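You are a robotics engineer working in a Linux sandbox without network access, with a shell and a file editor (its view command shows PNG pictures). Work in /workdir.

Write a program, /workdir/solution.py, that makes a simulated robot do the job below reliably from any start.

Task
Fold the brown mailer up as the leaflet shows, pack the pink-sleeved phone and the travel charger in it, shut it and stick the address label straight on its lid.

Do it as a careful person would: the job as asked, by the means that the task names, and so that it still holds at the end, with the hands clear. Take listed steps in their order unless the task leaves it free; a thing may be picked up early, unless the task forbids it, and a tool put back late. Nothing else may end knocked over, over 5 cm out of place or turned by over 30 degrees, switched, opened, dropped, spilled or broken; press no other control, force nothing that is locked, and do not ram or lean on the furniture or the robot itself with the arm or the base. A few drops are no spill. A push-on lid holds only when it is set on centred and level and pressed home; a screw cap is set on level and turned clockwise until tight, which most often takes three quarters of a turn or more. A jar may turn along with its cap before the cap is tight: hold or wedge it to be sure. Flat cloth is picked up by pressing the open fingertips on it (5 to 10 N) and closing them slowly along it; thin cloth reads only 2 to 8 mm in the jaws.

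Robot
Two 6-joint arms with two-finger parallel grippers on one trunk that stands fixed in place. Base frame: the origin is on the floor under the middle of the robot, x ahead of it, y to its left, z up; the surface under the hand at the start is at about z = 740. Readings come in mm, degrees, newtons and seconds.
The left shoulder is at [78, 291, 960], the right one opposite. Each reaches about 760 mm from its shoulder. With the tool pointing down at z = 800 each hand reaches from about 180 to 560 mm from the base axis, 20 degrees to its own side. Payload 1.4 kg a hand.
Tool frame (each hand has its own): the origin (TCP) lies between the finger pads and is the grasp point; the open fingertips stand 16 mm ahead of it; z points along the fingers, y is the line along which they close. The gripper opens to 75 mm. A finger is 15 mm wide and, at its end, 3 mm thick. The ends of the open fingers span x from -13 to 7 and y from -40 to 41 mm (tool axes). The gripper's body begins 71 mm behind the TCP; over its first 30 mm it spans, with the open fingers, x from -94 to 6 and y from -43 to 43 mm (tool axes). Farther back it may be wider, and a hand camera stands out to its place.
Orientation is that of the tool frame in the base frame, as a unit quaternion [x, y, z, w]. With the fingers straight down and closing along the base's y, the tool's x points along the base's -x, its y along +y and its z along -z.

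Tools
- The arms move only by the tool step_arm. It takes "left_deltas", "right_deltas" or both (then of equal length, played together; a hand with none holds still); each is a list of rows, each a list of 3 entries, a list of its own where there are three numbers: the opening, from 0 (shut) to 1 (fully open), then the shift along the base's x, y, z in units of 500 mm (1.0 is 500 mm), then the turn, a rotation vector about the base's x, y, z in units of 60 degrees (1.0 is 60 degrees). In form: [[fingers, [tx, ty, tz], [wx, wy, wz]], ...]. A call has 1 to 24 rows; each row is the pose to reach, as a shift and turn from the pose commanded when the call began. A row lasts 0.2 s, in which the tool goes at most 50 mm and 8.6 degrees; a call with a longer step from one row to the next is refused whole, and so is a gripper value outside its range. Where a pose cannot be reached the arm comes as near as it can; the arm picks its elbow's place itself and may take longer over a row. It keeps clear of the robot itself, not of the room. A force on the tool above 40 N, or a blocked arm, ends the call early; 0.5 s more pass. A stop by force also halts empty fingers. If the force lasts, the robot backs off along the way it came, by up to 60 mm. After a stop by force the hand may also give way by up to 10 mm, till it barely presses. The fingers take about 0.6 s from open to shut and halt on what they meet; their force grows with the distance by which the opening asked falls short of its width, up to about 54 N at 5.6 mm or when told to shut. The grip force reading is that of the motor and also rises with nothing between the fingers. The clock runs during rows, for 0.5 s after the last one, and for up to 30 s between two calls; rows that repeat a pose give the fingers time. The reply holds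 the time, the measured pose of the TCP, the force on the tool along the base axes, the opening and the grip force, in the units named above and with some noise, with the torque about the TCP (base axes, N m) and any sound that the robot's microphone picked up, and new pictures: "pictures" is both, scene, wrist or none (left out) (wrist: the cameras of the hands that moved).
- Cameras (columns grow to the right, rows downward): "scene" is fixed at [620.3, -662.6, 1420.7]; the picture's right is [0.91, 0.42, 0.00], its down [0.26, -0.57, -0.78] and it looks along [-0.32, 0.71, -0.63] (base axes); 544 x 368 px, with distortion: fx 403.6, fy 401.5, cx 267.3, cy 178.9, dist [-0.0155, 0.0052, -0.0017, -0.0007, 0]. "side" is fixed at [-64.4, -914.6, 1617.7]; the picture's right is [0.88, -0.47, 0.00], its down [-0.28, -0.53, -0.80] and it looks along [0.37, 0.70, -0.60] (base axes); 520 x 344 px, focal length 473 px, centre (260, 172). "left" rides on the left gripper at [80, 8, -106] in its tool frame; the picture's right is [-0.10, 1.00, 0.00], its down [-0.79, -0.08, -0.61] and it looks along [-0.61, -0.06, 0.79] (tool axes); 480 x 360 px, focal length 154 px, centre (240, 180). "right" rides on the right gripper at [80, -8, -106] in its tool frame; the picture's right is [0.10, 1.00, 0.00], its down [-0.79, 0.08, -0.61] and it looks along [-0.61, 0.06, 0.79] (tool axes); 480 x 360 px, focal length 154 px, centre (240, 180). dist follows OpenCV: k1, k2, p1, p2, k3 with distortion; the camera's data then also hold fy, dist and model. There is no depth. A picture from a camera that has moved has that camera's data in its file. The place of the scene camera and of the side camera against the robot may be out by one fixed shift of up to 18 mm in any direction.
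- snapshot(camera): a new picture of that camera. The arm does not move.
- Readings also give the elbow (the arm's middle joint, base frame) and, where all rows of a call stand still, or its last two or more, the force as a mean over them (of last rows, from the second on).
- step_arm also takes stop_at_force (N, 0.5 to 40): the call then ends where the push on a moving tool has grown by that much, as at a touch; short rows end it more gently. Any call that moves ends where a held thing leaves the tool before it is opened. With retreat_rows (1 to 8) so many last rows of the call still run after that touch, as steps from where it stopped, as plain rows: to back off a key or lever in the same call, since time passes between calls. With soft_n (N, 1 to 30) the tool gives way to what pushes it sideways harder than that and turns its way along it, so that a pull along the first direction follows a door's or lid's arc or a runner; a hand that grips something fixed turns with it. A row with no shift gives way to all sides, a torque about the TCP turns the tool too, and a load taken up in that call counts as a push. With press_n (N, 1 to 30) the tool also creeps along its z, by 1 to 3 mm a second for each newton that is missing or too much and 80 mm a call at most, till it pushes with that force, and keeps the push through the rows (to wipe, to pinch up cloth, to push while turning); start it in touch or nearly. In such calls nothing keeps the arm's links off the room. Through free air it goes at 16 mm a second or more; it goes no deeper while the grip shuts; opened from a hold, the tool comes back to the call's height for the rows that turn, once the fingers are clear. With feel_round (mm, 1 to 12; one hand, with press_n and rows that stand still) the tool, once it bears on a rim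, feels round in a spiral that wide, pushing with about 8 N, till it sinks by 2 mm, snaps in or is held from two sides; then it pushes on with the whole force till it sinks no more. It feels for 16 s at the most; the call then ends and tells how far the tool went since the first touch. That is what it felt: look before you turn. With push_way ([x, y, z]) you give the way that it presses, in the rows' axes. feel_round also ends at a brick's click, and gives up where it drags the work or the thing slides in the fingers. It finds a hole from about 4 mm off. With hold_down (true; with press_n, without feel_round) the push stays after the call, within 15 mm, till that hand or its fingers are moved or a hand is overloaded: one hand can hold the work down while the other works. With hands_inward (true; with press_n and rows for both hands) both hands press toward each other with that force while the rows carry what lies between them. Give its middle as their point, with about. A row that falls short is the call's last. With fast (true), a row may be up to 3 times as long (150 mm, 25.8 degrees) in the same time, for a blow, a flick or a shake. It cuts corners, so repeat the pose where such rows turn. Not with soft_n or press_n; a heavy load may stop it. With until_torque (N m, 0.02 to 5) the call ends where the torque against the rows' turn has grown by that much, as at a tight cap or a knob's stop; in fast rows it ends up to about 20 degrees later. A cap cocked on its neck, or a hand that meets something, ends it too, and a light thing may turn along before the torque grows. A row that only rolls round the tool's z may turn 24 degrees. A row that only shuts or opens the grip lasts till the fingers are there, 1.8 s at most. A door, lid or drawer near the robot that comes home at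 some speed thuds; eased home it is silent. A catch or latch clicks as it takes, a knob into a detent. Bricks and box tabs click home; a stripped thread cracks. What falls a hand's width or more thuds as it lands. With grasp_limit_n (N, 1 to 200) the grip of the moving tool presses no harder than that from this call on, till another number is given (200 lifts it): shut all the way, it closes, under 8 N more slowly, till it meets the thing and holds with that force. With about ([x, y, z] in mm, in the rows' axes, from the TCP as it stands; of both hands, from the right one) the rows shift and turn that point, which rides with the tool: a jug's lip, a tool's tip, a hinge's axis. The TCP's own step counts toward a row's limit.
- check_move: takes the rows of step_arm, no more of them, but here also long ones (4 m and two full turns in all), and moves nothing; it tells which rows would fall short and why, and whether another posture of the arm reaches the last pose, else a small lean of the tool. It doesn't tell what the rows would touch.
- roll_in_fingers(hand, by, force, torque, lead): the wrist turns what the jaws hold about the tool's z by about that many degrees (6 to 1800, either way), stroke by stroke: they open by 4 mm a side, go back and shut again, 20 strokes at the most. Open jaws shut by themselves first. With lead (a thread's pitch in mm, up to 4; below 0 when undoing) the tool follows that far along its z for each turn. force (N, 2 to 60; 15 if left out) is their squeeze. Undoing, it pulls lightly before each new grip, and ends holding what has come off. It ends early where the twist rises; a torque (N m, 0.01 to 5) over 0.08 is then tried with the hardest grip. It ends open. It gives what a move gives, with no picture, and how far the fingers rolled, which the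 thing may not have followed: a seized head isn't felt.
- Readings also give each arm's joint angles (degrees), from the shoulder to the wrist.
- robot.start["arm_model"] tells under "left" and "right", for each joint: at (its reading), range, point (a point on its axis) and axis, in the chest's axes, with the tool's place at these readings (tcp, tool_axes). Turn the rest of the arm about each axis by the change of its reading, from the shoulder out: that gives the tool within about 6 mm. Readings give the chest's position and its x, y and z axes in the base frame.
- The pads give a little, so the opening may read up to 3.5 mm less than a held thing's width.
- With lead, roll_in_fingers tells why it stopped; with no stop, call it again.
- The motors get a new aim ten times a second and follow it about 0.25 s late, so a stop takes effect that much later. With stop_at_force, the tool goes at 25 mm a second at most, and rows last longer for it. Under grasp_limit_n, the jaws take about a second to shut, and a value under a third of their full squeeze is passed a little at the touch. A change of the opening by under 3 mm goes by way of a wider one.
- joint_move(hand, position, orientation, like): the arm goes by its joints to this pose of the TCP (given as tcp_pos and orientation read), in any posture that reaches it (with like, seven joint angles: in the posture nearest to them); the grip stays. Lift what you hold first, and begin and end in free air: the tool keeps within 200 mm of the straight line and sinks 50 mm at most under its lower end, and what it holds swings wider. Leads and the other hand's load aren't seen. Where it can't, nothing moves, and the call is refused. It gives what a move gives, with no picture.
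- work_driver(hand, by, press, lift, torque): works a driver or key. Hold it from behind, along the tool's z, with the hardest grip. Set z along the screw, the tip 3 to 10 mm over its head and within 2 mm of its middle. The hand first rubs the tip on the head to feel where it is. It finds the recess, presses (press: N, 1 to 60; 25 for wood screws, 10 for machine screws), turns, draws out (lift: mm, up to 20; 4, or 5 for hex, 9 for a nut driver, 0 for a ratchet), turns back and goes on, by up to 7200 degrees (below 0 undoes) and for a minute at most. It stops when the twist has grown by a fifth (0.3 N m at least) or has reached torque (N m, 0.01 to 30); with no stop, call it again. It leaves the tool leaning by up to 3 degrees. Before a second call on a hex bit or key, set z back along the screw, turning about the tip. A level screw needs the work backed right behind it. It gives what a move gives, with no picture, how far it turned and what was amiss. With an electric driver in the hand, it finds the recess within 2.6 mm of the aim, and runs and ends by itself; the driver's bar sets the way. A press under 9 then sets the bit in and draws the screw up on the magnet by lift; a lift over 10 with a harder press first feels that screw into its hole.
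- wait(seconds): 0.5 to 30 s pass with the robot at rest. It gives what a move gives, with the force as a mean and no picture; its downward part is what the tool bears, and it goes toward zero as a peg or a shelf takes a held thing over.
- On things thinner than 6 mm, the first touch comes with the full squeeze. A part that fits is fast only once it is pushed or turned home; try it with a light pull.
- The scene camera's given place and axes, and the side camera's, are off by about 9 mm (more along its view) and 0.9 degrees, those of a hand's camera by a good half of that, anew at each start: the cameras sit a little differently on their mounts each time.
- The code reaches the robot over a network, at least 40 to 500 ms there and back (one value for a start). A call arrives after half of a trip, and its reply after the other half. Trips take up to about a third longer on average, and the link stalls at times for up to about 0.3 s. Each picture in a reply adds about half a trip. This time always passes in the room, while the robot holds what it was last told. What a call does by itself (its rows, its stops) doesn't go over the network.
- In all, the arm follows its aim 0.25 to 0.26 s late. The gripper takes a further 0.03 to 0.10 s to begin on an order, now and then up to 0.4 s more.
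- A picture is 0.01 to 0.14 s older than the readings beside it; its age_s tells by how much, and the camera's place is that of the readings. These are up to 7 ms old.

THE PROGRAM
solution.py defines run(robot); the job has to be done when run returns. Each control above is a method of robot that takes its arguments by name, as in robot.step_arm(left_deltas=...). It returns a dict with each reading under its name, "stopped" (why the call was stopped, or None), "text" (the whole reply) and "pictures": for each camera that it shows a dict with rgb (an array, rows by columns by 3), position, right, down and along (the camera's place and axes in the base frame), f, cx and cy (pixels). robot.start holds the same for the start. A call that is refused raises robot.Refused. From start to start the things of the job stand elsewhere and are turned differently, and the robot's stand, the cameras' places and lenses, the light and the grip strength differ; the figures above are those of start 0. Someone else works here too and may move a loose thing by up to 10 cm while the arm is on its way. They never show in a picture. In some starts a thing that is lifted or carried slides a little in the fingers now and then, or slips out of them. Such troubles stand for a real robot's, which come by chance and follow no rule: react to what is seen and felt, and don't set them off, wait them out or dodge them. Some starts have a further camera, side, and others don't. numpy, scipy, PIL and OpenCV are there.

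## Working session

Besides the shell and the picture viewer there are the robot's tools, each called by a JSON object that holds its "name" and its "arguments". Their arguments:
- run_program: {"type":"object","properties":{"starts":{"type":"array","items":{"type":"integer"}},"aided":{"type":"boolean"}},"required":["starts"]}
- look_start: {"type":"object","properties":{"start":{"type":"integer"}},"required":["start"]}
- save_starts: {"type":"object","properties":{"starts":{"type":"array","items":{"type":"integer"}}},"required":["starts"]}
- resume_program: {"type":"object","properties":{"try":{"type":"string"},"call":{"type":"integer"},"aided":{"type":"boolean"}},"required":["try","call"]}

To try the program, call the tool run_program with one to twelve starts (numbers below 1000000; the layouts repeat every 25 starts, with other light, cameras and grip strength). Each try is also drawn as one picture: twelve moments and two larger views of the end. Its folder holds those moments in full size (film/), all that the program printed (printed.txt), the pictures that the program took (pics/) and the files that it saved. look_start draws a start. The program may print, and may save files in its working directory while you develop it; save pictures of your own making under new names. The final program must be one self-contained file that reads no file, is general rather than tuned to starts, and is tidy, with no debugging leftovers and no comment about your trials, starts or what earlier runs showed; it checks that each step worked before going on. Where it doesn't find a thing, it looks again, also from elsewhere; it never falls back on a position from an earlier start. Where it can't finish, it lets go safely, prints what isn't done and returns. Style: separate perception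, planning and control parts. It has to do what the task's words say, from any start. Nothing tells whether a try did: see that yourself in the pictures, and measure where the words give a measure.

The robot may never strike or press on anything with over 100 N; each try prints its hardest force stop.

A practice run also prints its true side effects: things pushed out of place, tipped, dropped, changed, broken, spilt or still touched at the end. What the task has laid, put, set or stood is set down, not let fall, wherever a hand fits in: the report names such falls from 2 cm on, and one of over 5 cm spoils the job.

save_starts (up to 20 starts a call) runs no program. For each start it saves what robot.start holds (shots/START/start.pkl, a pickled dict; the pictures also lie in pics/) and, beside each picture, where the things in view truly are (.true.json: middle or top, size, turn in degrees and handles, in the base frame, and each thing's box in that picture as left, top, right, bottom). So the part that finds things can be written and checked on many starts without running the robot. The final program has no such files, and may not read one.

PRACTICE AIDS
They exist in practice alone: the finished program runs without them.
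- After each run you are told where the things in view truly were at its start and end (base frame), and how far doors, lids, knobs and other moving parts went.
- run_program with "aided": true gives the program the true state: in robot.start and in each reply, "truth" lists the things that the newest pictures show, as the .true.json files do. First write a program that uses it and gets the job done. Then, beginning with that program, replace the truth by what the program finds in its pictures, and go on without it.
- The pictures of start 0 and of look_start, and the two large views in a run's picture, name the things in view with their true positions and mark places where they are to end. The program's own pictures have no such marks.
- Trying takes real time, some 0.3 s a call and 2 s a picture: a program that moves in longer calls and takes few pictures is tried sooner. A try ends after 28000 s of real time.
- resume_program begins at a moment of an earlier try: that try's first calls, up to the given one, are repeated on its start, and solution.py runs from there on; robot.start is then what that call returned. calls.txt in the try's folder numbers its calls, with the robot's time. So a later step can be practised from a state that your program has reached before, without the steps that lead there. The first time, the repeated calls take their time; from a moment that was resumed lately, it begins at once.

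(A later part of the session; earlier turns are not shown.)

{"name": "run_program", "arguments": {"starts": [16,24,0,8,11,22,21,23,5,2,13,20], "aided": true}}

```text
start 16: the program ran to its end; ended at 1313 s after 550 calls; force stops 0; side effects: none; picture: runs/079_start16/film.png
truly, at the start (base frame, mm): brown mailer middle [521.0, 8.0, 741.0], turned 134.0 degrees; pink-sleeved phone middle [376.0, 262.0, 748.0], turned 159.0 degrees; brown mailer inside top [518.0, 5.0, 743.0], turned 134.0 degrees; travel charger middle [549.0, 286.0, 749.0], turned -119.0 degrees; address label middle [341.0, -324.0, 815.0], turned -98.0 degrees; brown mailer right lid wing middle [323.0, -33.0, 741.0], turned to 0.0 degrees (shut 90.0, open 0.0); brown mailer tuck flap middle [342.0, -166.0, 741.0], turned to -0.0 degrees (shut 90.0, open 0.0); brown mailer right inner wall middle [387.0, 145.0, 741.0], turned to 0.0 degrees (shut 90.0, open 0.0); brown mailer lid middle [399.0, -110.0, 741.0], turned to -0.0 degrees (shut 90.0, open 0.0); brown mailer right wall top middle [409.0, 123.0, 741.0], turned to 0.0 degrees (shut 90.0, open 0.0); brown mailer right back ear middle [377.0, 35.0, 741.0], turned to 0.0 degrees (shut 90.0, open 0.0); brown mailer right outer wall middle [431.0, 99.0, 741.0], turned to -0.0 degrees (shut 90.0, open 0.0); brown mailer back wall middle [459.0, -52.0, 741.0], turned to -0.0 degrees (shut 90.0, open 0.0); brown mailer left lid wing middle [475.0, -188.0, 741.0], turned to 0.0 degrees (shut 90.0, open 0.0); brown mailer right front ear middle [497.0, 153.0, 741.0], turned to -0.0 degrees (shut 90.0, open 0.0); label feeder middle [384.0, -330.0, 777.0], turned -98.0 degrees
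truly, at the end (base frame, mm): brown mailer middle [390.0, 14.0, 741.0], turned -88.0 degrees; pink-sleeved phone middle [388.0, 15.0, 751.0], turned 92.0 degrees; brown mailer inside top [394.0, 14.0, 743.0], turned -88.0 degrees; address label middle [392.0, -2.0, 799.0], turned -87.0 degrees; brown mailer left wall top middle [386.0, 109.0, 800.0], turned to 80.1 degrees (shut 90.0, open 0.0); brown mailer right wall top middle [393.0, -81.0, 800.0], turned to 81.9 degrees (shut 90.0, open 0.0); brown mailer left outer wall middle [386.0, 113.0, 771.0], turned to 89.6 degrees (shut 90.0, open 0.0); brown mailer right front ear middle [361.0, -82.0, 770.0], turned to 89.5 degrees (shut 90.0, open 0.0); brown mailer left front ear middle [354.0, 108.0, 770.0], turned to 89.5 degrees (shut 90.0, open 0.0); brown mailer right outer wall middle [393.0, -84.0, 771.0], turned to 89.6 degrees (shut 90.0, open 0.0); brown mailer left inner wall middle [386.0, 106.0, 772.0], turned to 99.1 degrees (shut 90.0, open 0.0); brown mailer left lid wing middle [387.0, 101.0, 776.0], turned to 91.5 degrees (shut 90.0, open 0.0); brown mailer right inner wall middle [393.0, -77.0, 772.0], turned to 97.3 degrees (shut 90.0, open 0.0); brown mailer right lid wing middle [393.0, -72.0, 776.0], turned to 91.5 degrees (shut 90.0, open 0.0); label feeder middle [384.0, -330.0, 777.0], turned -98.0 degrees; brown mailer left back ear middle [417.0, 111.0, 769.0], turned to 89.5 degrees (shut 90.0, open 0.0)
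truly, parts that move: brown mailer right lid wing turns from 90 (shut) to 0 (open) degrees: 0 at the start, -17.3 to 172 on the way, 91.5 at the end; brown mailer tuck flap turns from 90 (shut) to 0 (open) degrees: -0 at the start, -1.1 to 112.6 on the way, 88.5 at the end; brown mailer right inner wall turns from 90 (shut) to 0 (open) degrees: 0 at the start, 0 to 111.5 on the way, 97.3 at the end; brown mailer lid turns from 90 (shut) to 0 (open) degrees: -0 at the start, -3.4 to 92.1 on the way, 91.1 at the end; brown mailer right wall top turns from 90 (shut) to 0 (open) degrees: 0 at the start, 0 to 97.8 on the way, 81.9 at the end; brown mailer right back ear turns from 90 (shut) to 0 (open) degrees: 0 at the start, -25.5 to 172 on the way, 89.5 at the end; brown mailer right outer wall turns from 90 (shut) to 0 (open) degrees: -0 at the start, -2.5 to 90.4 on the way, 89.6 at the end; brown mailer back wall turns from 90 (shut) to 0 (open) degrees: -0 at the start, -0 to 147.3 on the way, 91.3 at the end
calls 550 real 1289

start 24: the program ran to its end; ended at 1292 s after 508 calls; force stops 0; side effects: none; picture: runs/079_start24/film.png
truly, at the start (base frame, mm): brown mailer middle [478.0, -124.0, 741.0], turned -32.0 degrees; pink-sleeved phone middle [321.0, 112.0, 748.0], turned 109.0 degrees; brown mailer inside top [480.0, -121.0, 743.0], turned -32.0 degrees; travel charger middle [489.0, 174.0, 749.0], turned 164.0 degrees; address label middle [308.0, -375.0, 815.0], turned -118.0 degrees; brown mailer left inner wall middle [316.0, -22.0, 741.0], turned to 0.0 degrees (shut 90.0, open 0.0); brown mailer left wall top middle [343.0, -39.0, 741.0], turned to 0.0 degrees (shut 90.0, open 0.0); brown mailer left front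 ear middle [332.0, -132.0, 741.0], turned to -0.0 degrees (shut 90.0, open 0.0); brown mailer left outer wall middle [370.0, -56.0, 741.0], turned to -0.0 degrees (shut 90.0, open 0.0); label feeder middle [346.0, -395.0, 777.0], turned -118.0 degrees; brown mailer front wall middle [433.0, -196.0, 741.0], turned to 0.0 degrees (shut 90.0, open 0.0); brown mailer left back ear middle [421.0, 11.0, 741.0], turned to 0.0 degrees (shut 90.0, open 0.0); brown mailer left lid wing middle [477.0, 78.0, 741.0], turned to 0.0 degrees (shut 90.0, open 0.0); brown mailer right front ear middle [535.0, -259.0, 741.0], turned to -0.0 degrees (shut 90.0, open 0.0); brown mailer back wall middle [523.0, -52.0, 741.0], turned to -0.0 degrees (shut 90.0, open 0.0); brown mailer right outer wall middle [586.0, -192.0, 741.0], turned to -0.0 degrees (shut 90.0, open 0.0)
truly, at the end (base frame, mm): brown mailer middle [404.0, 16.0, 741.0], turned -89.0 degrees; pink-sleeved phone middle [419.0, 351.0, 749.0], turned -134.0 degrees; brown mailer inside top [408.0, 16.0, 743.0], turned -89.0 degrees; travel charger middle [382.0, 442.0, 749.0], turned -133.0 degrees; address label middle [308.0, -375.0, 815.0], turned -118.0 degrees; brown mailer left wall top middle [402.0, 150.0, 791.0], turned to 41.6 degrees (shut 90.0, open 0.0); brown mailer left inner wall middle [402.0, 122.0, 802.0], turned to 69.0 degrees (shut 90.0, open 0.0); brown mailer right lid wing middle [477.0, -92.0, 854.0], turned to -0.1 degrees (shut 90.0, open 0.0); brown mailer left lid wing middle [474.0, 125.0, 854.0], turned to 0.3 degrees (shut 90.0, open 0.0); brown mailer right inner wall middle [406.0, -176.0, 743.0], turned to 0.3 degrees (shut 90.0, open 0.0); brown mailer left outer wall middle [402.0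, 132.0, 764.0], turned to 51.6 degrees (shut 90.0, open 0.0); brown mailer left front ear middle [367.0, 111.0, 772.0], turned to 88.5 degrees (shut 90.0, open 0.0); brown mailer right wall top middle [405.0, -144.0, 742.0], turned to 0.3 degrees (shut 90.0, open 0.0); brown mailer right front ear middle [369.0, -81.0, 772.0], turned to 87.3 degrees (shut 90.0, open 0.0); brown mailer right outer wall middle [405.0, -112.0, 742.0], turned to 0.6 degrees (shut 90.0, open 0.0); brown mailer left back ear middle [438.0, 111.0, 772.0], turned to 88.5 degrees (shut 90.0, open 0.0)
truly, parts that move: brown mailer left inner wall turns from 90 (shut) to 0 (open) degrees: 0 at the start, 0 to 115.7 on the way, 69 at the end; brown mailer left wall top turns from 90 (shut) to 0 (open) degrees: 0 at the start, 0 to 77.1 on the way, 41.6 at the end; brown mailer left front ear turns from 90 (shut) to 0 (open) degrees: -0 at the start, -39.9 to 172 on the way, 88.5 at the end; brown mailer left outer wall turns from 90 (shut) to 0 (open) degrees: -0 at the start, -0.2 to 91.7 on the way, 51.6 at the end; brown mailer front wall turns from 90 (shut) to 0 (open) degrees: 0 at the start, 0 to 150.1 on the way, 82.4 at the end; brown mailer left back ear turns from 90 (shut) to 0 (open) degrees: 0 at the start, -24.3 to 172 on the way, 88.5 at the end; brown mailer left lid wing turns from 90 (shut) to 0 (open) degrees: 0 at the start, 0 to 0.7 on the way, 0.3 at the end; brown mailer right front ear turns from 90 (shut) to 0 (open) degrees: -0 at the start, -40.3 to 172 on the way, 87.3 at the end
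could not fold the side walls: the card did not stay folded in 4 tries
could not fold the side walls: the card did not stay folded in 4 tries
Traceback run:2396 experiment:2404 steps:2384 AssertionError()
calls 508 real 1292

start 0: the program ran to its end; ended at 1236 s after 551 calls; force stops 0; side effects: none; picture: runs/079_start0/film.png
truly, at the start (base frame, mm): brown mailer middle [465.0, 80.0, 741.0], turned 96.0 degrees; pink-sleeved phone middle [312.0, 358.0, 748.0], turned 101.0 degrees; brown mailer inside top [461.0, 80.0, 743.0], turned 96.0 degrees; travel charger middle [215.0, 243.0, 749.0], turned 48.0 degrees; address label middle [313.0, -327.0, 815.0], turned -85.0 degrees; brown mailer left lid wing middle [308.0, -46.0, 741.0], turned to 0.0 degrees (shut 90.0, open 0.0); brown mailer tuck flap middle [217.0, 53.0, 741.0], turned to -0.0 degrees (shut 90.0, open 0.0); brown mailer lid middle [297.0, 62.0, 741.0], turned to -0.0 degrees (shut 90.0, open 0.0); brown mailer left back ear middle [395.0, -48.0, 741.0], turned to 0.0 degrees (shut 90.0, open 0.0); brown mailer back wall middle [380.0, 71.0, 741.0], turned to -0.0 degrees (shut 90.0, open 0.0); brown mailer right lid wing middle [284.0, 170.0, 741.0], turned to 0.0 degrees (shut 90.0, open 0.0); brown mailer right back ear middle [369.0, 190.0, 741.0], turned to 0.0 degrees (shut 90.0, open 0.0); brown mailer left outer wall middle [479.0, -46.0, 741.0], turned to -0.0 degrees (shut 90.0, open 0.0); brown mailer left wall top middle [483.0, -79.0, 741.0], turned to 0.0 degrees (shut 90.0, open 0.0); brown mailer left inner wall middle [486.0, -110.0, 741.0], turned to 0.0 degrees (shut 90.0, open 0.0); brown mailer right outer wall middle [452.0, 207.0, 741.0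], turned to -0.0 degrees (shut 90.0, open 0.0)
truly, at the end (base frame, mm): brown mailer middle [396.0, 21.0, 741.0], turned -87.0 degrees; pink-sleeved phone middle [393.0, 25.0, 751.0], turned 93.0 degrees; brown mailer inside top [400.0, 21.0, 743.0], turned -87.0 degrees; address label middle [391.0, 1.0, 799.0], turned -88.0 degrees; brown mailer left wall top middle [391.0, 116.0, 800.0], turned to 79.8 degrees (shut 90.0, open 0.0); brown mailer right wall top middle [401.0, -74.0, 800.0], turned to 80.2 degrees (shut 90.0, open 0.0); brown mailer right front ear middle [369.0, -76.0, 770.0], turned to 89.5 degrees (shut 90.0, open 0.0); brown mailer left outer wall middle [391.0, 119.0, 771.0], turned to 89.6 degrees (shut 90.0, open 0.0); brown mailer right outer wall middle [401.0, -78.0, 771.0], turned to 89.6 degrees (shut 90.0, open 0.0); brown mailer left front ear middle [359.0, 114.0, 770.0], turned to 89.5 degrees (shut 90.0, open 0.0); label feeder middle [356.0, -323.0, 777.0], turned -85.0 degrees; brown mailer left inner wall middle [391.0, 112.0, 772.0], turned to 99.3 degrees (shut 90.0, open 0.0); brown mailer left lid wing middle [392.0, 107.0, 776.0], turned to 90.5 degrees (shut 90.0, open 0.0); brown mailer right inner wall middle [401.0, -71.0, 772.0], turned to 99.0 degrees (shut 90.0, open 0.0); brown mailer right lid wing middle [401.0, -66.0, 776.0], turned to 91.1 degrees (shut 90.0, open 0.0); brown mailer left back ear middle [422.0, 117.0, 769.0], turned to 89.5 degrees (shut 90.0, open 0.0)
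truly, parts that move: brown mailer left lid wing turns from 90 (shut) to 0 (open) degrees: 0 at the start, 0 to 172 on the way, 90.5 at the end; brown mailer tuck flap turns from 90 (shut) to 0 (open) degrees: -0 at the start, -1.5 to 115.8 on the way, 88.5 at the end; brown mailer lid turns from 90 (shut) to 0 (open) degrees: -0 at the start, -3.6 to 93.9 on the way, 91.1 at the end; brown mailer left back ear turns from 90 (shut) to 0 (open) degrees: 0 at the start, -23.4 to 172 on the way, 89.5 at the end; brown mailer back wall turns from 90 (shut) to 0 (open) degrees: -0 at the start, -0 to 146.4 on the way, 91.3 at the end; brown mailer right lid wing turns from 90 (shut) to 0 (open) degrees: 0 at the start, -16.6 to 172 on the way, 91.1 at the end; brown mailer right back ear turns from 90 (shut) to 0 (open) degrees: 0 at the start, -23.3 to 172 on the way, 89.5 at the end; brown mailer left outer wall turns from 90 (shut) to 0 (open) degrees: -0 at the start, -0.2 to 90.9 on the way, 89.6 at the end
calls 551 real 1257

start 8: the program ran to its end; ended at 1234 s after 467 calls; force stops 0; side effects: none; picture: runs/079_start8/film.png
truly, at the start (base frame, mm): brown mailer middle [450.0, -41.0, 741.0], turned -64.0 degrees; pink-sleeved phone middle [418.0, 342.0, 748.0], turned -82.0 degrees; brown mailer inside top [454.0, -39.0, 743.0], turned -64.0 degrees; travel charger middle [527.0, 249.0, 749.0], turned -69.0 degrees; address label middle [467.0, -341.0, 815.0], turned -82.0 degrees; brown mailer left inner wall middle [365.0, 131.0, 741.0], turned to 0.0 degrees (shut 90.0, open 0.0); brown mailer front wall middle [374.0, -79.0, 741.0], turned to 0.0 degrees (shut 90.0, open 0.0); brown mailer left wall top middle [379.0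, 102.0, 741.0], turned to 0.0 degrees (shut 90.0, open 0.0); brown mailer left outer wall middle [393.0, 73.0, 741.0], turned to -0.0 degrees (shut 90.0, open 0.0); brown mailer right front ear middle [428.0, -186.0, 741.0], turned to -0.0 degrees (shut 90.0, open 0.0); brown mailer left front ear middle [321.0, 29.0, 741.0], turned to -0.0 degrees (shut 90.0, open 0.0); brown mailer left back ear middle [472.0, 104.0, 741.0], turned to 0.0 degrees (shut 90.0, open 0.0); brown mailer right outer wall middle [507.0, -155.0, 741.0], turned to -0.0 degrees (shut 90.0, open 0.0); brown mailer left lid wing middle [554.0, 132.0, 741.0], turned to 0.0 degrees (shut 90.0, open 0.0); brown mailer right wall top middle [522.0, -184.0, 741.0], turned to 0.0 degrees (shut 90.0, open 0.0); brown mailer back wall middle [527.0, -3.0, 741.0], turned to -0.0 degrees (shut 90.0, open 0.0)
truly, at the end (base frame, mm): brown mailer middle [415.0, 24.0, 741.0], turned -88.0 degrees; pink-sleeved phone middle [413.0, 30.0, 751.0], turned -89.0 degrees; brown mailer inside top [419.0, 24.0, 743.0], turned -88.0 degrees; travel charger middle [412.0, 32.0, 769.0], turned -88.0 degrees; address label middle [419.0, 7.0, 799.0], turned -89.0 degrees; brown mailer left wall top middle [412.0, 119.0, 800.0], turned to 80.1 degrees (shut 90.0, open 0.0); brown mailer right wall top middle [418.0, -71.0, 800.0], turned to 79.9 degrees (shut 90.0, open 0.0); brown mailer left front ear middle [380.0, 118.0, 770.0], turned to 89.5 degrees (shut 90.0, open 0.0); brown mailer left outer wall middle [412.0, 122.0, 771.0], turned to 89.6 degrees (shut 90.0, open 0.0); brown mailer right front ear middle [386.0, -72.0, 770.0], turned to 89.5 degrees (shut 90.0, open 0.0); brown mailer right outer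 wall middle [418.0, -75.0, 771.0], turned to 89.6 degrees (shut 90.0, open 0.0); brown mailer left inner wall middle [413.0, 115.0, 772.0], turned to 99.1 degrees (shut 90.0, open 0.0); brown mailer left lid wing middle [413.0, 109.0, 776.0], turned to 93.1 degrees (shut 90.0, open 0.0); brown mailer right inner wall middle [418.0, -68.0, 772.0], turned to 99.2 degrees (shut 90.0, open 0.0); brown mailer right lid wing middle [418.0, -62.0, 776.0], turned to 93.2 degrees (shut 90.0, open 0.0); brown mailer left back ear middle [443.0, 120.0, 769.0], turned to 89.5 degrees (shut 90.0, open 0.0)
truly, parts that move: brown mailer left inner wall turns from 90 (shut) to 0 (open) degrees: 0 at the start, 0 to 110.9 on the way, 99.1 at the end; brown mailer front wall turns from 90 (shut) to 0 (open) degrees: 0 at the start, 0 to 155.8 on the way, 88.5 at the end; brown mailer left wall top turns from 90 (shut) to 0 (open) degrees: 0 at the start, 0 to 97.9 on the way, 80.1 at the end; brown mailer left outer wall turns from 90 (shut) to 0 (open) degrees: -0 at the start, -0.2 to 90.5 on the way, 89.6 at the end; brown mailer right front ear turns from 90 (shut) to 0 (open) degrees: -0 at the start, -60.8 to 172 on the way, 89.5 at the end; brown mailer left front ear turns from 90 (shut) to 0 (open) degrees: -0 at the start, -60.8 to 172 on the way, 89.5 at the end; brown mailer left back ear turns from 90 (shut) to 0 (open) degrees: 0 at the start, -24.7 to 171.5 on the way, 89.5 at the end; brown mailer right outer wall turns from 90 (shut) to 0 (open) degrees: -0 at the start, -4.7 to 90.5 on the way, 89.6 at the end
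calls 467 real 1198

start 11: the program ran to its end; ended at 1256 s after 554 calls; force stops 1, the hardest at 40 N; side effects: post box on the floor; picture: runs/079_start11/film.png
truly, at the start (base frame, mm): brown mailer middle [477.0, 48.0, 741.0], turned -54.0 degrees; pink-sleeved phone middle [429.0, 484.0, 748.0], turned -128.0 degrees; brown mailer inside top [481.0, 50.0, 743.0], turned -54.0 degrees; travel charger middle [437.0, 301.0, 749.0], turned 4.0 degrees; address label middle [438.0, -191.0, 815.0], turned -117.0 degrees; brown mailer left inner wall middle [364.0, 202.0, 741.0], turned to 0.0 degrees (shut 90.0, open 0.0); brown mailer left wall top middle [383.0, 176.0, 741.0], turned to 0.0 degrees (shut 90.0, open 0.0); brown mailer left outer wall middle [402.0, 150.0, 741.0], turned to -0.0 degrees (shut 90.0, open 0.0); brown mailer left back ear middle [474.0, 194.0, 741.0], turned to 0.0 degrees (shut 90.0, open 0.0); brown mailer left front ear middle [339.0, 94.0, 741.0], turned to -0.0 degrees (shut 90.0, open 0.0); brown mailer left lid wing middle [550.0, 236.0, 741.0], turned to 0.0 degrees (shut 90.0, open 0.0); label feeder middle [476.0, -210.0, 777.0], turned -117.0 degrees; brown mailer back wall middle [546.0, 99.0, 741.0], turned to -0.0 degrees (shut 90.0, open 0.0); brown mailer front wall middle [409.0, -3.0, 741.0], turned to 0.0 degrees (shut 90.0, open 0.0); brown mailer lid middle [614.0, 148.0, 741.0], turned to -0.0 degrees (shut 90.0, open 0.0); brown mailer tuck flap middle [678.0, 196.0, 741.0], turned to -0.0 degrees (shut 90.0, open 0.0)
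truly, at the end (base frame, mm): brown mailer middle [279.0, -235.0, 1.0], turned -145.0 degrees; pink-sleeved phone middle [382.0, 502.0, 749.0], turned -89.0 degrees; travel charger middle [481.0, 460.0, 749.0], turned 45.0 degrees; address label middle [438.0, -191.0, 815.0], turned -117.0 degrees; label feeder middle [476.0, -210.0, 777.0], turned -117.0 degrees; pink polishing cloth middle [690.0, -344.0, 758.0]
truly, parts that move: brown mailer left inner wall turns from 90 (shut) to 0 (open) degrees: 0 at the start, 0 to 110.8 on the way, 93.5 at the end; brown mailer left wall top turns from 90 (shut) to 0 (open) degrees: 0 at the start, 0 to 97.2 on the way, 85.8 at the end; brown mailer left outer wall turns from 90 (shut) to 0 (open) degrees: -0 at the start, -4.8 to 90.5 on the way, 89.5 at the end; brown mailer left back ear turns from 90 (shut) to 0 (open) degrees: 0 at the start, -23.3 to 172 on the way, 89.5 at the end; brown mailer left front ear turns from 90 (shut) to 0 (open) degrees: -0 at the start, -73.7 to 172 on the way, 89.5 at the end; brown mailer left lid wing turns from 90 (shut) to 0 (open) degrees: 0 at the start, -1.2 to 0.7 on the way, -0.7 at the end; brown mailer back wall turns from 90 (shut) to 0 (open) degrees: -0 at the start, -0 to 146.5 on the way, 88.8 at the end; brown mailer front wall turns from 90 (shut) to 0 (open) degrees: 0 at the start, -0.1 to 159.8 on the way, 87.9 at the end
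trying again: stopped in row 4 (right hand): the arm was blocked; the commanded pose is now the measured one
trying again: the side wall does not stand between the fingers
trying again: the side wall does not stand between the fingers
could not fold the side walls: the card did not stay folded in 4 tries
trying again: the side wall does not stand between the fingers
trying again: stopped in row 16 (right hand): the force on the tool passed its limit at 40 N (the readings are from after the stop); the commanded pose is now the measured one
could not fold the side walls: the mailer does not look as it should
Traceback run:2396 experiment:2404 steps:2384 AssertionError()
calls 554 real 1288

start 22: the program ran to its end; ended at 1220 s after 502 calls; force stops 0; side effects: none; picture: runs/079_start22/film.png
truly, at the start (base frame, mm): brown mailer middle [411.0, -37.0, 741.0], turned 62.0 degrees; pink-sleeved phone middle [293.0, 322.0, 748.0], turned -48.0 degrees; brown mailer inside top [407.0, -35.0, 743.0], turned 62.0 degrees; travel charger middle [438.0, 276.0, 749.0], turned 151.0 degrees; address label middle [275.0, -352.0, 815.0], turned -103.0 degrees; brown mailer right lid wing middle [312.0, 139.0, 741.0], turned to 0.0 degrees (shut 90.0, open 0.0); brown mailer right back ear middle [394.0, 108.0, 741.0], turned to 0.0 degrees (shut 90.0, open 0.0); brown mailer lid middle [262.0, 44.0, 741.0], turned to -0.0 degrees (shut 90.0, open 0.0); brown mailer tuck flap middle [191.0, 82.0, 741.0], turned to -0.0 degrees (shut 90.0, open 0.0); brown mailer back wall middle [335.0, 4.0, 741.0], turned to -0.0 degrees (shut 90.0, open 0.0); brown mailer left back ear middle [280.0, -102.0, 741.0], turned to 0.0 degrees (shut 90.0, open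 0.0); brown mailer right outer wall middle [471.0, 75.0, 741.0], turned to -0.0 degrees (shut 90.0, open 0.0); brown mailer right wall top middle [487.0, 103.0, 741.0], turned to 0.0 degrees (shut 90.0, open 0.0); brown mailer left lid wing middle [209.0, -51.0, 741.0], turned to 0.0 degrees (shut 90.0, open 0.0); brown mailer right inner wall middle [502.0, 131.0, 741.0], turned to 0.0 degrees (shut 90.0, open 0.0); brown mailer left outer wall middle [350.0, -149.0, 741.0], turned to -0.0 degrees (shut 90.0, open 0.0)
truly, at the end (base frame, mm): brown mailer middle [406.0, 22.0, 741.0], turned -88.0 degrees; brown mailer inside top [410.0, 22.0, 743.0], turned -88.0 degrees; address label middle [398.0, 3.0, 799.0], turned -88.0 degrees; brown mailer right wall top middle [409.0, -74.0, 800.0], turned to 80.4 degrees (shut 90.0, open 0.0); brown mailer left wall top middle [403.0, 117.0, 800.0], turned to 80.0 degrees (shut 90.0, open 0.0); brown mailer right front ear middle [377.0, -74.0, 770.0], turned to 89.5 degrees (shut 90.0, open 0.0); brown mailer right outer wall middle [409.0, -77.0, 771.0], turned to 89.6 degrees (shut 90.0, open 0.0); brown mailer left front ear middle [371.0, 116.0, 770.0], turned to 89.5 degrees (shut 90.0, open 0.0); brown mailer left outer wall middle [403.0, 120.0, 771.0], turned to 89.6 degrees (shut 90.0, open 0.0); brown mailer right inner wall middle [409.0, -70.0, 772.0], turned to 98.8 degrees (shut 90.0, open 0.0); brown mailer right lid wing middle [409.0, -65.0, 776.0], turned to 91.4 degrees (shut 90.0, open 0.0); brown mailer left inner wall middle [403.0, 113.0, 772.0], turned to 99.2 degrees (shut 90.0, open 0.0); brown mailer left lid wing middle [404.0, 108.0, 776.0], turned to 91.3 degrees (shut 90.0, open 0.0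); brown mailer left back ear middle [434.0, 118.0, 769.0], turned to 89.5 degrees (shut 90.0, open 0.0); brown mailer right back ear middle [440.0, -73.0, 769.0], turned to 89.5 degrees (shut 90.0, open 0.0); label feeder middle [317.0, -362.0, 777.0], turned -103.0 degrees
truly, parts that move: brown mailer right lid wing turns from 90 (shut) to 0 (open) degrees: 0 at the start, -9.2 to 172 on the way, 91.4 at the end; brown mailer right back ear turns from 90 (shut) to 0 (open) degrees: 0 at the start, -24.6 to 172 on the way, 89.5 at the end; brown mailer lid turns from 90 (shut) to 0 (open) degrees: -0 at the start, -3.5 to 92.6 on the way, 91.1 at the end; brown mailer tuck flap turns from 90 (shut) to 0 (open) degrees: -0 at the start, -0.9 to 115.9 on the way, 88.5 at the end; brown mailer back wall turns from 90 (shut) to 0 (open) degrees: -0 at the start, -0 to 146.8 on the way, 91.3 at the end; brown mailer left back ear turns from 90 (shut) to 0 (open) degrees: 0 at the start, -24.8 to 172 on the way, 89.5 at the end; brown mailer right outer wall turns from 90 (shut) to 0 (open) degrees: -0 at the start, -2.6 to 90.4 on the way, 89.6 at the end; brown mailer right wall top turns from 90 (shut) to 0 (open) degrees: 0 at the start, 0 to 95.4 on the way, 80.4 at the end
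calls 502 real 1241

start 21: the program ran to its end; ended at 1252 s after 460 calls; force stops 0; side effects: none; picture: runs/079_start21/film.png
truly, at the start (base frame, mm): brown mailer middle [411.0, -96.0, 741.0], turned -129.0 degrees; pink-sleeved phone middle [305.0, 146.0, 748.0], turned -111.0 degrees; brown mailer inside top [414.0, -98.0, 743.0], turned -129.0 degrees; travel charger middle [304.0, 313.0, 749.0], turned -79.0 degrees; address label middle [329.0, -454.0, 815.0], turned -59.0 degrees; brown mailer front wall middle [344.0, -42.0, 741.0], turned to 0.0 degrees (shut 90.0, open 0.0); brown mailer right outer wall middle [331.0, -195.0, 741.0], turned to -0.0 degrees (shut 90.0, open 0.0); brown mailer right wall top middle [311.0, -220.0, 741.0], turned to 0.0 degrees (shut 90.0, open 0.0); brown mailer right front ear middle [270.0, -137.0, 741.0], turned to -0.0 degrees (shut 90.0, open 0.0); brown mailer left front ear middle [420.0, 51.0, 741.0], turned to -0.0 degrees (shut 90.0, open 0.0); brown mailer right inner wall middle [291.0, -245.0, 741.0], turned to 0.0 degrees (shut 90.0, open 0.0); brown mailer right back ear middle [402.0, -242.0, 741.0], turned to 0.0 degrees (shut 90.0, open 0.0); brown mailer left outer wall middle [490.0, 4.0, 741.0], turned to -0.0 degrees (shut 90.0, open 0.0); brown mailer back wall middle [478.0, -149.0, 741.0], turned to -0.0 degrees (shut 90.0, open 0.0); brown mailer left wall top middle [511.0, 29.0, 741.0], turned to 0.0 degrees (shut 90.0, open 0.0); brown mailer right lid wing middle [476.0, -286.0, 741.0], turned to 0.0 degrees (shut 90.0, open 0.0)
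truly, at the end (base frame, mm): brown mailer middle [414.0, 23.0, 741.0], turned -65.0 degrees; pink-sleeved phone middle [411.0, 19.0, 751.0], turned -65.0 degrees; brown mailer inside top [418.0, 24.0, 743.0], turned -65.0 degrees; travel charger middle [411.0, 23.0, 769.0], turned -65.0 degrees; address label middle [424.0, 1.0, 799.0], turned -65.0 degrees; brown mailer left wall top middle [374.0, 109.0, 800.0], turned to 80.5 degrees (shut 90.0, open 0.0); brown mailer left back ear middle [402.0, 122.0, 769.0], turned to 89.5 degrees (shut 90.0, open 0.0); brown mailer left outer wall middle [372.0, 112.0, 771.0], turned to 89.6 degrees (shut 90.0, open 0.0); brown mailer right front ear middle [426.0, -77.0, 770.0], turned to 89.5 degrees (shut 90.0, open 0.0); brown mailer left inner wall middle [375.0, 105.0, 772.0], turned to 98.6 degrees (shut 90.0, open 0.0); brown mailer right wall top middle [455.0, -63.0, 800.0], turned to 80.1 degrees (shut 90.0, open 0.0); brown mailer left lid wing middle [378.0, 101.0, 776.0], turned to 91.6 degrees (shut 90.0, open 0.0); brown mailer left front ear middle [345.0, 95.0, 770.0], turned to 89.5 degrees (shut 90.0, open 0.0); brown mailer right outer wall middle [457.0, -66.0, 771.0], turned to 89.6 degrees (shut 90.0, open 0.0); brown mailer right lid wing middle [452.0, -55.0, 776.0], turned to 92.1 degrees (shut 90.0, open 0.0); brown mailer right inner wall middle [454.0, -60.0, 772.0], turned to 99.1 degrees (shut 90.0, open 0.0)
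truly, parts that move: brown mailer front wall turns from 90 (shut) to 0 (open) degrees: 0 at the start, 0 to 151 on the way, 89 at the end; brown mailer right outer wall turns from 90 (shut) to 0 (open) degrees: -0 at the start, -4.4 to 90.5 on the way, 89.6 at the end; brown mailer right wall top turns from 90 (shut) to 0 (open) degrees: 0 at the start, 0 to 97.9 on the way, 80.1 at the end; brown mailer right front ear turns from 90 (shut) to 0 (open) degrees: -0 at the start, -43.8 to 172 on the way, 89.5 at the end; brown mailer left front ear turns from 90 (shut) to 0 (open) degrees: -0 at the start, -43.5 to 172 on the way, 89.5 at the end; brown mailer right inner wall turns from 90 (shut) to 0 (open) degrees: 0 at the start, 0 to 112.5 on the way, 99.1 at the end; brown mailer right back ear turns from 90 (shut) to 0 (open) degrees: 0 at the start, -24.1 to 172 on the way, 89.5 at the end; brown mailer left outer wall turns from 90 (shut) to 0 (open) degrees: -0 at the start, -0.2 to 90.5 on the way, 89.6 at the end
calls 460 real 1235

start 23: the program ran to its end; ended at 1253 s after 471 calls; force stops 0; side effects: none; picture: runs/079_start23/film.png
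truly, at the start (base frame, mm): brown mailer middle [364.0, 64.0, 741.0], turned -110.0 degrees; pink-sleeved phone middle [339.0, 480.0, 748.0], turned 176.0 degrees; brown mailer inside top [368.0, 62.0, 743.0], turned -110.0 degrees; travel charger middle [277.0, 317.0, 749.0], turned -107.0 degrees; address label middle [348.0, -296.0, 815.0], turned -84.0 degrees; brown mailer right front ear middle [245.0, -21.0, 741.0], turned to -0.0 degrees (shut 90.0, open 0.0); brown mailer right outer wall middle [322.0, -56.0, 741.0], turned to -0.0 degrees (shut 90.0, open 0.0); brown mailer right wall top middle [311.0, -87.0, 741.0], turned to 0.0 degrees (shut 90.0, open 0.0); brown mailer right inner wall middle [300.0, -117.0, 741.0], turned to 0.0 degrees (shut 90.0, open 0.0); brown mailer left front ear middle [325.0, 205.0, 741.0], turned to -0.0 degrees (shut 90.0, open 0.0); brown mailer right back ear middle [404.0, -77.0, 741.0], turned to 0.0 degrees (shut 90.0, open 0.0); brown mailer front wall middle [284.0, 92.0, 741.0], turned to 0.0 degrees (shut 90.0, open 0.0); brown mailer left wall top middle [418.0, 214.0, 741.0], turned to 0.0 degrees (shut 90.0, open 0.0); brown mailer left outer wall middle [407.0, 184.0, 741.0], turned to -0.0 degrees (shut 90.0, open 0.0); brown mailer left inner wall middle [429.0, 244.0, 741.0], turned to 0.0 degrees (shut 90.0, open 0.0); brown mailer back wall middle [445.0, 35.0, 741.0], turned to -0.0 degrees (shut 90.0, open 0.0)
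truly, at the end (base frame, mm): brown mailer middle [409.0, 102.0, 741.0], turned -90.0 degrees; pink-sleeved phone middle [339.0, 480.0, 748.0], turned 176.0 degrees; brown mailer inside top [413.0, 102.0, 743.0], turned -90.0 degrees; travel charger middle [277.0, 317.0, 749.0], turned -107.0 degrees; address label middle [348.0, -296.0, 815.0], turned -84.0 degrees; brown mailer left wall top middle [409.0, 237.0, 791.0], turned to 26.6 degrees (shut 90.0, open 0.0); brown mailer left inner wall middle [409.0, 212.0, 807.0], turned to 74.7 degrees (shut 90.0, open 0.0); brown mailer left lid wing middle [477.0, 210.0, 855.0], turned to 0.3 degrees (shut 90.0, open 0.0); brown mailer right lid wing middle [477.0, -6.0, 855.0], turned to -2.4 degrees (shut 90.0, open 0.0); brown mailer right inner wall middle [408.0, -90.0, 743.0], turned to 0.3 degrees (shut 90.0, open 0.0); brown mailer left outer wall middle [409.0, 218.0, 765.0], turned to 52.0 degrees (shut 90.0, open 0.0); brown mailer right wall top middle [409.0, -58.0, 742.0], turned to 0.3 degrees (shut 90.0, open 0.0); brown mailer right front ear middle [375.0, 6.0, 771.0], turned to 88.0 degrees (shut 90.0, open 0.0); brown mailer left front ear middle [376.0, 197.0, 771.0], turned to 89.2 degrees (shut 90.0, open 0.0); brown mailer right outer wall middle [409.0, -26.0, 742.0], turned to 0.4 degrees (shut 90.0, open 0.0); brown mailer left back ear middle [444.0, 197.0, 771.0], turned to 89.0 degrees (shut 90.0, open 0.0)
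truly, parts that move: brown mailer right front ear turns from 90 (shut) to 0 (open) degrees: -0 at the start, -48.5 to 172 on the way, 88 at the end; brown mailer right outer wall turns from 90 (shut) to 0 (open) degrees: -0 at the start, -5.7 to 0.9 on the way, 0.4 at the end; brown mailer right wall top turns from 90 (shut) to 0 (open) degrees: 0 at the start, 0 to 3.5 on the way, 0.3 at the end; brown mailer right inner wall turns from 90 (shut) to 0 (open) degrees: 0 at the start, 0 to 0.9 on the way, 0.3 at the end; brown mailer left front ear turns from 90 (shut) to 0 (open) degrees: -0 at the start, -48.2 to 171.9 on the way, 89.2 at the end; brown mailer right back ear turns from 90 (shut) to 0 (open) degrees: 0 at the start, -21.7 to 172 on the way, 89.5 at the end; brown mailer front wall turns from 90 (shut) to 0 (open) degrees: 0 at the start, 0 to 152.2 on the way, 86 at the end; brown mailer left wall top turns from 90 (shut) to 0 (open) degrees: 0 at the start, 0 to 75.5 on the way, 26.6 at the end
could not fold the side walls: the card did not stay folded in 4 tries
could not fold the side walls: the card did not stay folded in 4 tries
Traceback run:2396 experiment:2404 steps:2384 AssertionError()
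calls 471 real 1261

start 5: the program ran to its end; ended at 1195 s after 503 calls; force stops 0; side effects: none; picture: runs/079_start5/film.png
truly, at the start (base frame, mm): brown mailer middle [424.0, 85.0, 741.0], turned -90.0 degrees; pink-sleeved phone middle [377.0, 398.0, 748.0], turned -102.0 degrees; brown mailer inside top [428.0, 85.0, 743.0], turned -90.0 degrees; travel charger middle [531.0, 326.0, 749.0], turned -129.0 degrees; address label middle [438.0, -289.0, 815.0], turned -64.0 degrees; brown mailer right front ear middle [340.0, -34.0, 741.0], turned to -0.0 degrees (shut 90.0, open 0.0); brown mailer left front ear middle [341.0, 205.0, 741.0], turned to -0.0 degrees (shut 90.0, open 0.0); brown mailer front wall middle [339.0, 85.0, 741.0], turned to -0.0 degrees (shut 90.0, open 0.0); brown mailer right outer wall middle [424.0, -42.0, 741.0], turned to -0.0 degrees (shut 90.0, open 0.0); brown mailer right wall top middle [424.0, -75.0, 741.0], turned to 0.0 degrees (shut 90.0, open 0.0); brown mailer left outer wall middle [425.0, 213.0, 741.0], turned to -0.0 degrees (shut 90.0, open 0.0); brown mailer right inner wall middle [424.0, -106.0, 741.0], turned to 0.0 degrees (shut 90.0, open 0.0); brown mailer left wall top middle [425.0, 245.0, 741.0], turned to 0.0 degrees (shut 90.0, open 0.0); brown mailer left inner wall middle [425.0, 277.0, 741.0], turned to 0.0 degrees (shut 90.0, open 0.0); brown mailer left back ear middle [509.0, 205.0, 741.0], turned to 0.0 degrees (shut 90.0, open 0.0); brown mailer right back ear middle [508.0, -35.0, 741.0], turned to 0.0 degrees (shut 90.0, open 0.0)
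truly, at the end (base frame, mm): brown mailer middle [422.0, 23.0, 741.0], turned -64.0 degrees; pink-sleeved phone middle [419.0, 26.0, 751.0], turned 115.0 degrees; brown mailer inside top [426.0, 25.0, 743.0], turned -64.0 degrees; travel charger middle [419.0, 26.0, 769.0], turned 115.0 degrees; address label middle [427.0, 2.0, 799.0], turned -64.0 degrees; brown mailer left wall top middle [381.0, 109.0, 800.0], turned to 79.3 degrees (shut 90.0, open 0.0); brown mailer left back ear middle [409.0, 122.0, 769.0], turned to 89.5 degrees (shut 90.0, open 0.0); label feeder middle [476.0, -270.0, 777.0], turned -64.0 degrees; brown mailer left outer wall middle [380.0, 112.0, 771.0], turned to 89.6 degrees (shut 90.0, open 0.0); brown mailer right wall top middle [463.0, -63.0, 800.0], turned to 79.7 degrees (shut 90.0, open 0.0); brown mailer right front ear middle [434.0, -77.0, 770.0], turned to 89.5 degrees (shut 90.0, open 0.0); brown mailer left inner wall middle [383.0, 105.0, 772.0], turned to 99.8 degrees (shut 90.0, open 0.0); brown mailer left lid wing middle [385.0, 101.0, 776.0], turned to 91.5 degrees (shut 90.0, open 0.0); brown mailer right outer wall middle [465.0, -66.0, 771.0], turned to 89.6 degrees (shut 90.0, open 0.0); brown mailer right lid wing middle [460.0, -55.0, 776.0], turned to 91.1 degrees (shut 90.0, open 0.0); brown mailer right inner wall middle [462.0, -59.0, 772.0], turned to 99.5 degrees (shut 90.0, open 0.0)
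truly, parts that move: brown mailer right front ear turns from 90 (shut) to 0 (open) degrees: -0 at the start, -47 to 172 on the way, 89.5 at the end; brown mailer left front ear turns from 90 (shut) to 0 (open) degrees: -0 at the start, -46.7 to 172 on the way, 89.5 at the end; brown mailer front wall turns from 90 (shut) to 0 (open) degrees: -0 at the start, -0.2 to 152 on the way, 89 at the end; brown mailer right outer wall turns from 90 (shut) to 0 (open) degrees: -0 at the start, -5.3 to 90.5 on the way, 89.6 at the end; brown mailer right wall top turns from 90 (shut) to 0 (open) degrees: 0 at the start, 0 to 90.2 on the way, 79.7 at the end; brown mailer left outer wall turns from 90 (shut) to 0 (open) degrees: -0 at the start, -0.2 to 90.5 on the way, 89.6 at the end; brown mailer right inner wall turns from 90 (shut) to 0 (open) degrees: 0 at the start, 0 to 112.1 on the way, 99.5 at the end; brown mailer left wall top turns from 90 (shut) to 0 (open) degrees: 0 at the start, 0 to 93.7 on the way, 79.3 at the end
trying again: the phone is not in the fingers
calls 503 real 1202

start 2: the program ran to its end; ended at 1145 s after 431 calls; force stops 0; side effects: none; picture: runs/079_start2/film.png
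truly, at the start (base frame, mm): brown mailer middle [395.0, -31.0, 741.0], turned -90.0 degrees; pink-sleeved phone middle [289.0, 353.0, 748.0], turned 93.0 degrees; brown mailer inside top [399.0, -31.0, 743.0], turned -90.0 degrees; travel charger middle [466.0, 368.0, 749.0], turned -29.0 degrees; address label middle [326.0, -352.0, 815.0], turned -87.0 degrees; brown mailer front wall middle [310.0, -31.0, 741.0], turned to 0.0 degrees (shut 90.0, open 0.0); brown mailer right front ear middle [311.0, -151.0, 741.0], turned to -0.0 degrees (shut 90.0, open 0.0); brown mailer right outer wall middle [396.0, -159.0, 741.0], turned to -0.0 degrees (shut 90.0, open 0.0); brown mailer right wall top middle [396.0, -191.0, 741.0], turned to 0.0 degrees (shut 90.0, open 0.0); brown mailer left front ear middle [311.0, 88.0, 741.0], turned to -0.0 degrees (shut 90.0, open 0.0); brown mailer right inner wall middle [396.0, -223.0, 741.0], turned to 0.0 degrees (shut 90.0, open 0.0); brown mailer back wall middle [481.0, -31.0, 741.0], turned to -0.0 degrees (shut 90.0, open 0.0); brown mailer left inner wall middle [395.0, 161.0, 741.0], turned to 0.0 degrees (shut 90.0, open 0.0); brown mailer right back ear middle [480.0, -151.0, 741.0], turned to 0.0 degrees (shut 90.0, open 0.0); brown mailer left wall top middle [395.0, 129.0, 741.0], turned to 0.0 degrees (shut 90.0, open 0.0); brown mailer left outer wall middle [395.0, 96.0, 741.0], turned to -0.0 degrees (shut 90.0, open 0.0)
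truly, at the end (base frame, mm): brown mailer middle [403.0, 27.0, 741.0], turned -88.0 degrees; pink-sleeved phone middle [404.0, 29.0, 751.0], turned 92.0 degrees; brown mailer inside top [407.0, 27.0, 743.0], turned -88.0 degrees; travel charger middle [401.0, 29.0, 769.0], turned -87.0 degrees; address label middle [407.0, 8.0, 799.0], turned -88.0 degrees; brown mailer right wall top middle [407.0, -68.0, 800.0], turned to 79.9 degrees (shut 90.0, open 0.0); brown mailer left wall top middle [400.0, 122.0, 800.0], turned to 80.7 degrees (shut 90.0, open 0.0); brown mailer right front ear middle [374.0, -69.0, 770.0], turned to 89.5 degrees (shut 90.0, open 0.0); brown mailer right outer wall middle [407.0, -71.0, 771.0], turned to 89.6 degrees (shut 90.0, open 0.0); brown mailer left front ear middle [367.0, 121.0, 770.0], turned to 89.5 degrees (shut 90.0, open 0.0); brown mailer left outer wall middle [400.0, 125.0, 771.0], turned to 89.6 degrees (shut 90.0, open 0.0); brown mailer right inner wall middle [406.0, -64.0, 772.0], turned to 99.2 degrees (shut 90.0, open 0.0); brown mailer right lid wing middle [406.0, -59.0, 776.0], turned to 92.3 degrees (shut 90.0, open 0.0); brown mailer left inner wall middle [400.0, 118.0, 772.0], turned to 98.5 degrees (shut 90.0, open 0.0); brown mailer left lid wing middle [400.0, 113.0, 776.0], turned to 91.5 degrees (shut 90.0, open 0.0); brown mailer left back ear middle [431.0, 123.0, 769.0], turned to 89.5 degrees (shut 90.0, open 0.0)
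truly, parts that move: brown mailer front wall turns from 90 (shut) to 0 (open) degrees: 0 at the start, 0 to 153.7 on the way, 88.4 at the end; brown mailer right front ear turns from 90 (shut) to 0 (open) degrees: -0 at the start, -53.3 to 172 on the way, 89.5 at the end; brown mailer right outer wall turns from 90 (shut) to 0 (open) degrees: -0 at the start, -2.5 to 90.5 on the way, 89.6 at the end; brown mailer right wall top turns from 90 (shut) to 0 (open) degrees: 0 at the start, 0 to 97.8 on the way, 79.9 at the end; brown mailer left front ear turns from 90 (shut) to 0 (open) degrees: -0 at the start, -53.1 to 172 on the way, 89.5 at the end; brown mailer right inner wall turns from 90 (shut) to 0 (open) degrees: 0 at the start, 0 to 112.2 on the way, 99.2 at the end; brown mailer back wall turns from 90 (shut) to 0 (open) degrees: -0 at the start, -0 to 146.6 on the way, 91.3 at the end; brown mailer left inner wall turns from 90 (shut) to 0 (open) degrees: 0 at the start, 0 to 112.1 on the way, 98.5 at the end
calls 431 real 1135

start 13: the program ran to its end; ended at 1147 s after 444 calls; force stops 0; side effects: none; picture: runs/079_start13/film.png
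truly, at the start (base frame, mm): brown mailer middle [458.0, -6.0, 741.0], turned -34.0 degrees; pink-sleeved phone middle [290.0, 374.0, 748.0], turned -107.0 degrees; brown mailer inside top [460.0, -2.0, 743.0], turned -34.0 degrees; travel charger middle [458.0, 419.0, 749.0], turned 136.0 degrees; address label middle [387.0, -311.0, 815.0], turned -65.0 degrees; label feeder middle [425.0, -293.0, 777.0], turned -65.0 degrees; brown mailer left back ear middle [405.0, 131.0, 741.0], turned to 0.0 degrees (shut 90.0, open 0.0); brown mailer left inner wall middle [299.0, 101.0, 741.0], turned to 0.0 degrees (shut 90.0, open 0.0); brown mailer left wall top middle [325.0, 84.0, 741.0], turned to 0.0 degrees (shut 90.0, open 0.0); brown mailer left lid wing middle [463.0, 196.0, 741.0], turned to 0.0 degrees (shut 90.0, open 0.0); brown mailer left outer wall middle [352.0, 66.0, 741.0], turned to -0.0 degrees (shut 90.0, open 0.0); brown mailer left front ear middle [311.0, -9.0, 741.0], turned to -0.0 degrees (shut 90.0, open 0.0); brown mailer back wall middle [506.0, 66.0, 741.0], turned to -0.0 degrees (shut 90.0, open 0.0); brown mailer lid middle [552.0, 135.0, 741.0], turned to -0.0 degrees (shut 90.0, open 0.0); pink polishing cloth middle [590.0, -394.0, 758.0]; brown mailer tuck flap middle [597.0, 202.0, 741.0], turned to -0.0 degrees (shut 90.0, open 0.0)
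truly, at the end (base frame, mm): brown mailer middle [412.0, 21.0, 741.0], turned -66.0 degrees; pink-sleeved phone middle [408.0, 22.0, 751.0], turned 114.0 degrees; brown mailer inside top [416.0, 23.0, 743.0], turned -66.0 degrees; travel charger middle [412.0, 20.0, 769.0], turned 114.0 degrees; address label middle [417.0, 1.0, 799.0], turned -66.0 degrees; brown mailer left wall top middle [373.0, 108.0, 800.0], turned to 79.6 degrees (shut 90.0, open 0.0); label feeder middle [425.0, -293.0, 777.0], turned -65.0 degrees; brown mailer left back ear middle [402.0, 121.0, 769.0], turned to 89.5 degrees (shut 90.0, open 0.0); brown mailer left outer wall middle [372.0, 111.0, 771.0], turned to 89.6 degrees (shut 90.0, open 0.0); brown mailer left inner wall middle [375.0, 105.0, 772.0], turned to 99.6 degrees (shut 90.0, open 0.0); brown mailer left lid wing middle [377.0, 100.0, 776.0], turned to 91.5 degrees (shut 90.0, open 0.0); brown mailer right wall top middle [450.0, -66.0, 800.0], turned to 81.7 degrees (shut 90.0, open 0.0); brown mailer right front ear middle [421.0, -79.0, 770.0], turned to 89.5 degrees (shut 90.0, open 0.0); brown mailer left front ear middle [344.0, 95.0, 770.0], turned to 89.5 degrees (shut 90.0, open 0.0); brown mailer right outer wall middle [452.0, -69.0, 771.0], turned to 89.6 degrees (shut 90.0, open 0.0); brown mailer right lid wing middle [447.0, -58.0, 776.0], turned to 91.7 degrees (shut 90.0, open 0.0)
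truly, parts that move: brown mailer left back ear turns from 90 (shut) to 0 (open) degrees: 0 at the start, -24.6 to 172 on the way, 89.5 at the end; brown mailer left inner wall turns from 90 (shut) to 0 (open) degrees: 0 at the start, 0 to 111.5 on the way, 99.6 at the end; brown mailer left wall top turns from 90 (shut) to 0 (open) degrees: 0 at the start, 0 to 97.3 on the way, 79.6 at the end; brown mailer left lid wing turns from 90 (shut) to 0 (open) degrees: 0 at the start, 0 to 172 on the way, 91.5 at the end; brown mailer left outer wall turns from 90 (shut) to 0 (open) degrees: -0 at the start, -0.2 to 90.5 on the way, 89.6 at the end; brown mailer left front ear turns from 90 (shut) to 0 (open) degrees: -0 at the start, -56.8 to 171.9 on the way, 89.5 at the end; brown mailer back wall turns from 90 (shut) to 0 (open) degrees: -0 at the start, -0 to 146.7 on the way, 91.3 at the end; brown mailer lid turns from 90 (shut) to 0 (open) degrees: -0 at the start, -3.1 to 91.1 on the way, 91.1 at the end
calls 444 real 1160

start 20: the program ran to its end; ended at 1076 s after 455 calls; force stops 0; side effects: none; picture: runs/079_start20/film.png
truly, at the start (base frame, mm): brown mailer middle [459.0, -73.0, 741.0], turned -74.0 degrees; pink-sleeved phone middle [631.0, 177.0, 748.0], turned 47.0 degrees; brown mailer inside top [463.0, -72.0, 743.0], turned -74.0 degrees; travel charger middle [497.0, 285.0, 749.0], turned -159.0 degrees; address label middle [415.0, -405.0, 815.0], turned -89.0 degrees; brown mailer front wall middle [377.0, -97.0, 741.0], turned to 0.0 degrees (shut 90.0, open 0.0); brown mailer right front ear middle [412.0, -211.0, 741.0], turned to -0.0 degrees (shut 90.0, open 0.0); brown mailer left front ear middle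 [345.0, 19.0, 741.0], turned to -0.0 degrees (shut 90.0, open 0.0); brown mailer right outer wall middle [495.0, -195.0, 741.0], turned to -0.0 degrees (shut 90.0, open 0.0); brown mailer left outer wall middle [424.0, 50.0, 741.0], turned to -0.0 degrees (shut 90.0, open 0.0); brown mailer right wall top middle [504.0, -226.0, 741.0], turned to 0.0 degrees (shut 90.0, open 0.0); brown mailer left wall top middle [415.0, 81.0, 741.0], turned to 0.0 degrees (shut 90.0, open 0.0); brown mailer back wall middle [542.0, -49.0, 741.0], turned to -0.0 degrees (shut 90.0, open 0.0); brown mailer right inner wall middle [513.0, -257.0, 741.0], turned to 0.0 degrees (shut 90.0, open 0.0); brown mailer left inner wall middle [406.0, 111.0, 741.0], turned to 0.0 degrees (shut 90.0, open 0.0); brown mailer right back ear middle [574.0, -164.0, 741.0], turned to 0.0 degrees (shut 90.0, open 0.0)
truly, at the end (base frame, mm): brown mailer middle [398.0, 19.0, 741.0], turned -89.0 degrees; pink-sleeved phone middle [396.0, 23.0, 751.0], turned -88.0 degrees; brown mailer inside top [402.0, 19.0, 743.0], turned -89.0 degrees; travel charger middle [397.0, 22.0, 769.0], turned 91.0 degrees; address label middle [400.0, -2.0, 799.0], turned -89.0 degrees; brown mailer left wall top middle [396.0, 115.0, 800.0], turned to 81.7 degrees (shut 90.0, open 0.0); brown mailer right wall top middle [400.0, -76.0, 800.0], turned to 83.5 degrees (shut 90.0, open 0.0); brown mailer right front ear middle [368.0, -76.0, 770.0], turned to 89.5 degrees (shut 90.0, open 0.0); brown mailer left front ear middle [364.0, 114.0, 770.0], turned to 89.5 degrees (shut 90.0, open 0.0); brown mailer left outer wall middle [396.0, 118.0, 771.0], turned to 89.6 degrees (shut 90.0, open 0.0); brown mailer right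 outer wall middle [400.0, -79.0, 771.0], turned to 89.5 degrees (shut 90.0, open 0.0); brown mailer left inner wall middle [396.0, 111.0, 772.0], turned to 97.5 degrees (shut 90.0, open 0.0); brown mailer left lid wing middle [397.0, 106.0, 776.0], turned to 90.4 degrees (shut 90.0, open 0.0); brown mailer right inner wall middle [400.0, -72.0, 772.0], turned to 95.7 degrees (shut 90.0, open 0.0); brown mailer right lid wing middle [400.0, -67.0, 776.0], turned to 90.8 degrees (shut 90.0, open 0.0); brown mailer left back ear middle [427.0, 115.0, 769.0], turned to 89.5 degrees (shut 90.0, open 0.0)
truly, parts that move: brown mailer front wall turns from 90 (shut) to 0 (open) degrees: 0 at the start, 0 to 152.6 on the way, 88.4 at the end; brown mailer right front ear turns from 90 (shut) to 0 (open) degrees: -0 at the start, -49 to 172 on the way, 89.5 at the end; brown mailer left front ear turns from 90 (shut) to 0 (open) degrees: -0 at the start, -48.8 to 172 on the way, 89.5 at the end; brown mailer right outer wall turns from 90 (shut) to 0 (open) degrees: -0 at the start, -3.6 to 90.4 on the way, 89.5 at the end; brown mailer left outer wall turns from 90 (shut) to 0 (open) degrees: -0 at the start, -0.2 to 90.5 on the way, 89.6 at the end; brown mailer right wall top turns from 90 (shut) to 0 (open) degrees: 0 at the start, 0 to 95.8 on the way, 83.5 at the end; brown mailer left wall top turns from 90 (shut) to 0 (open) degrees: 0 at the start, 0 to 96.6 on the way, 81.7 at the end; brown mailer back wall turns from 90 (shut) to 0 (open) degrees: -0 at the start, -0 to 146.9 on the way, 91.3 at the end
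calls 455 real 1116
```

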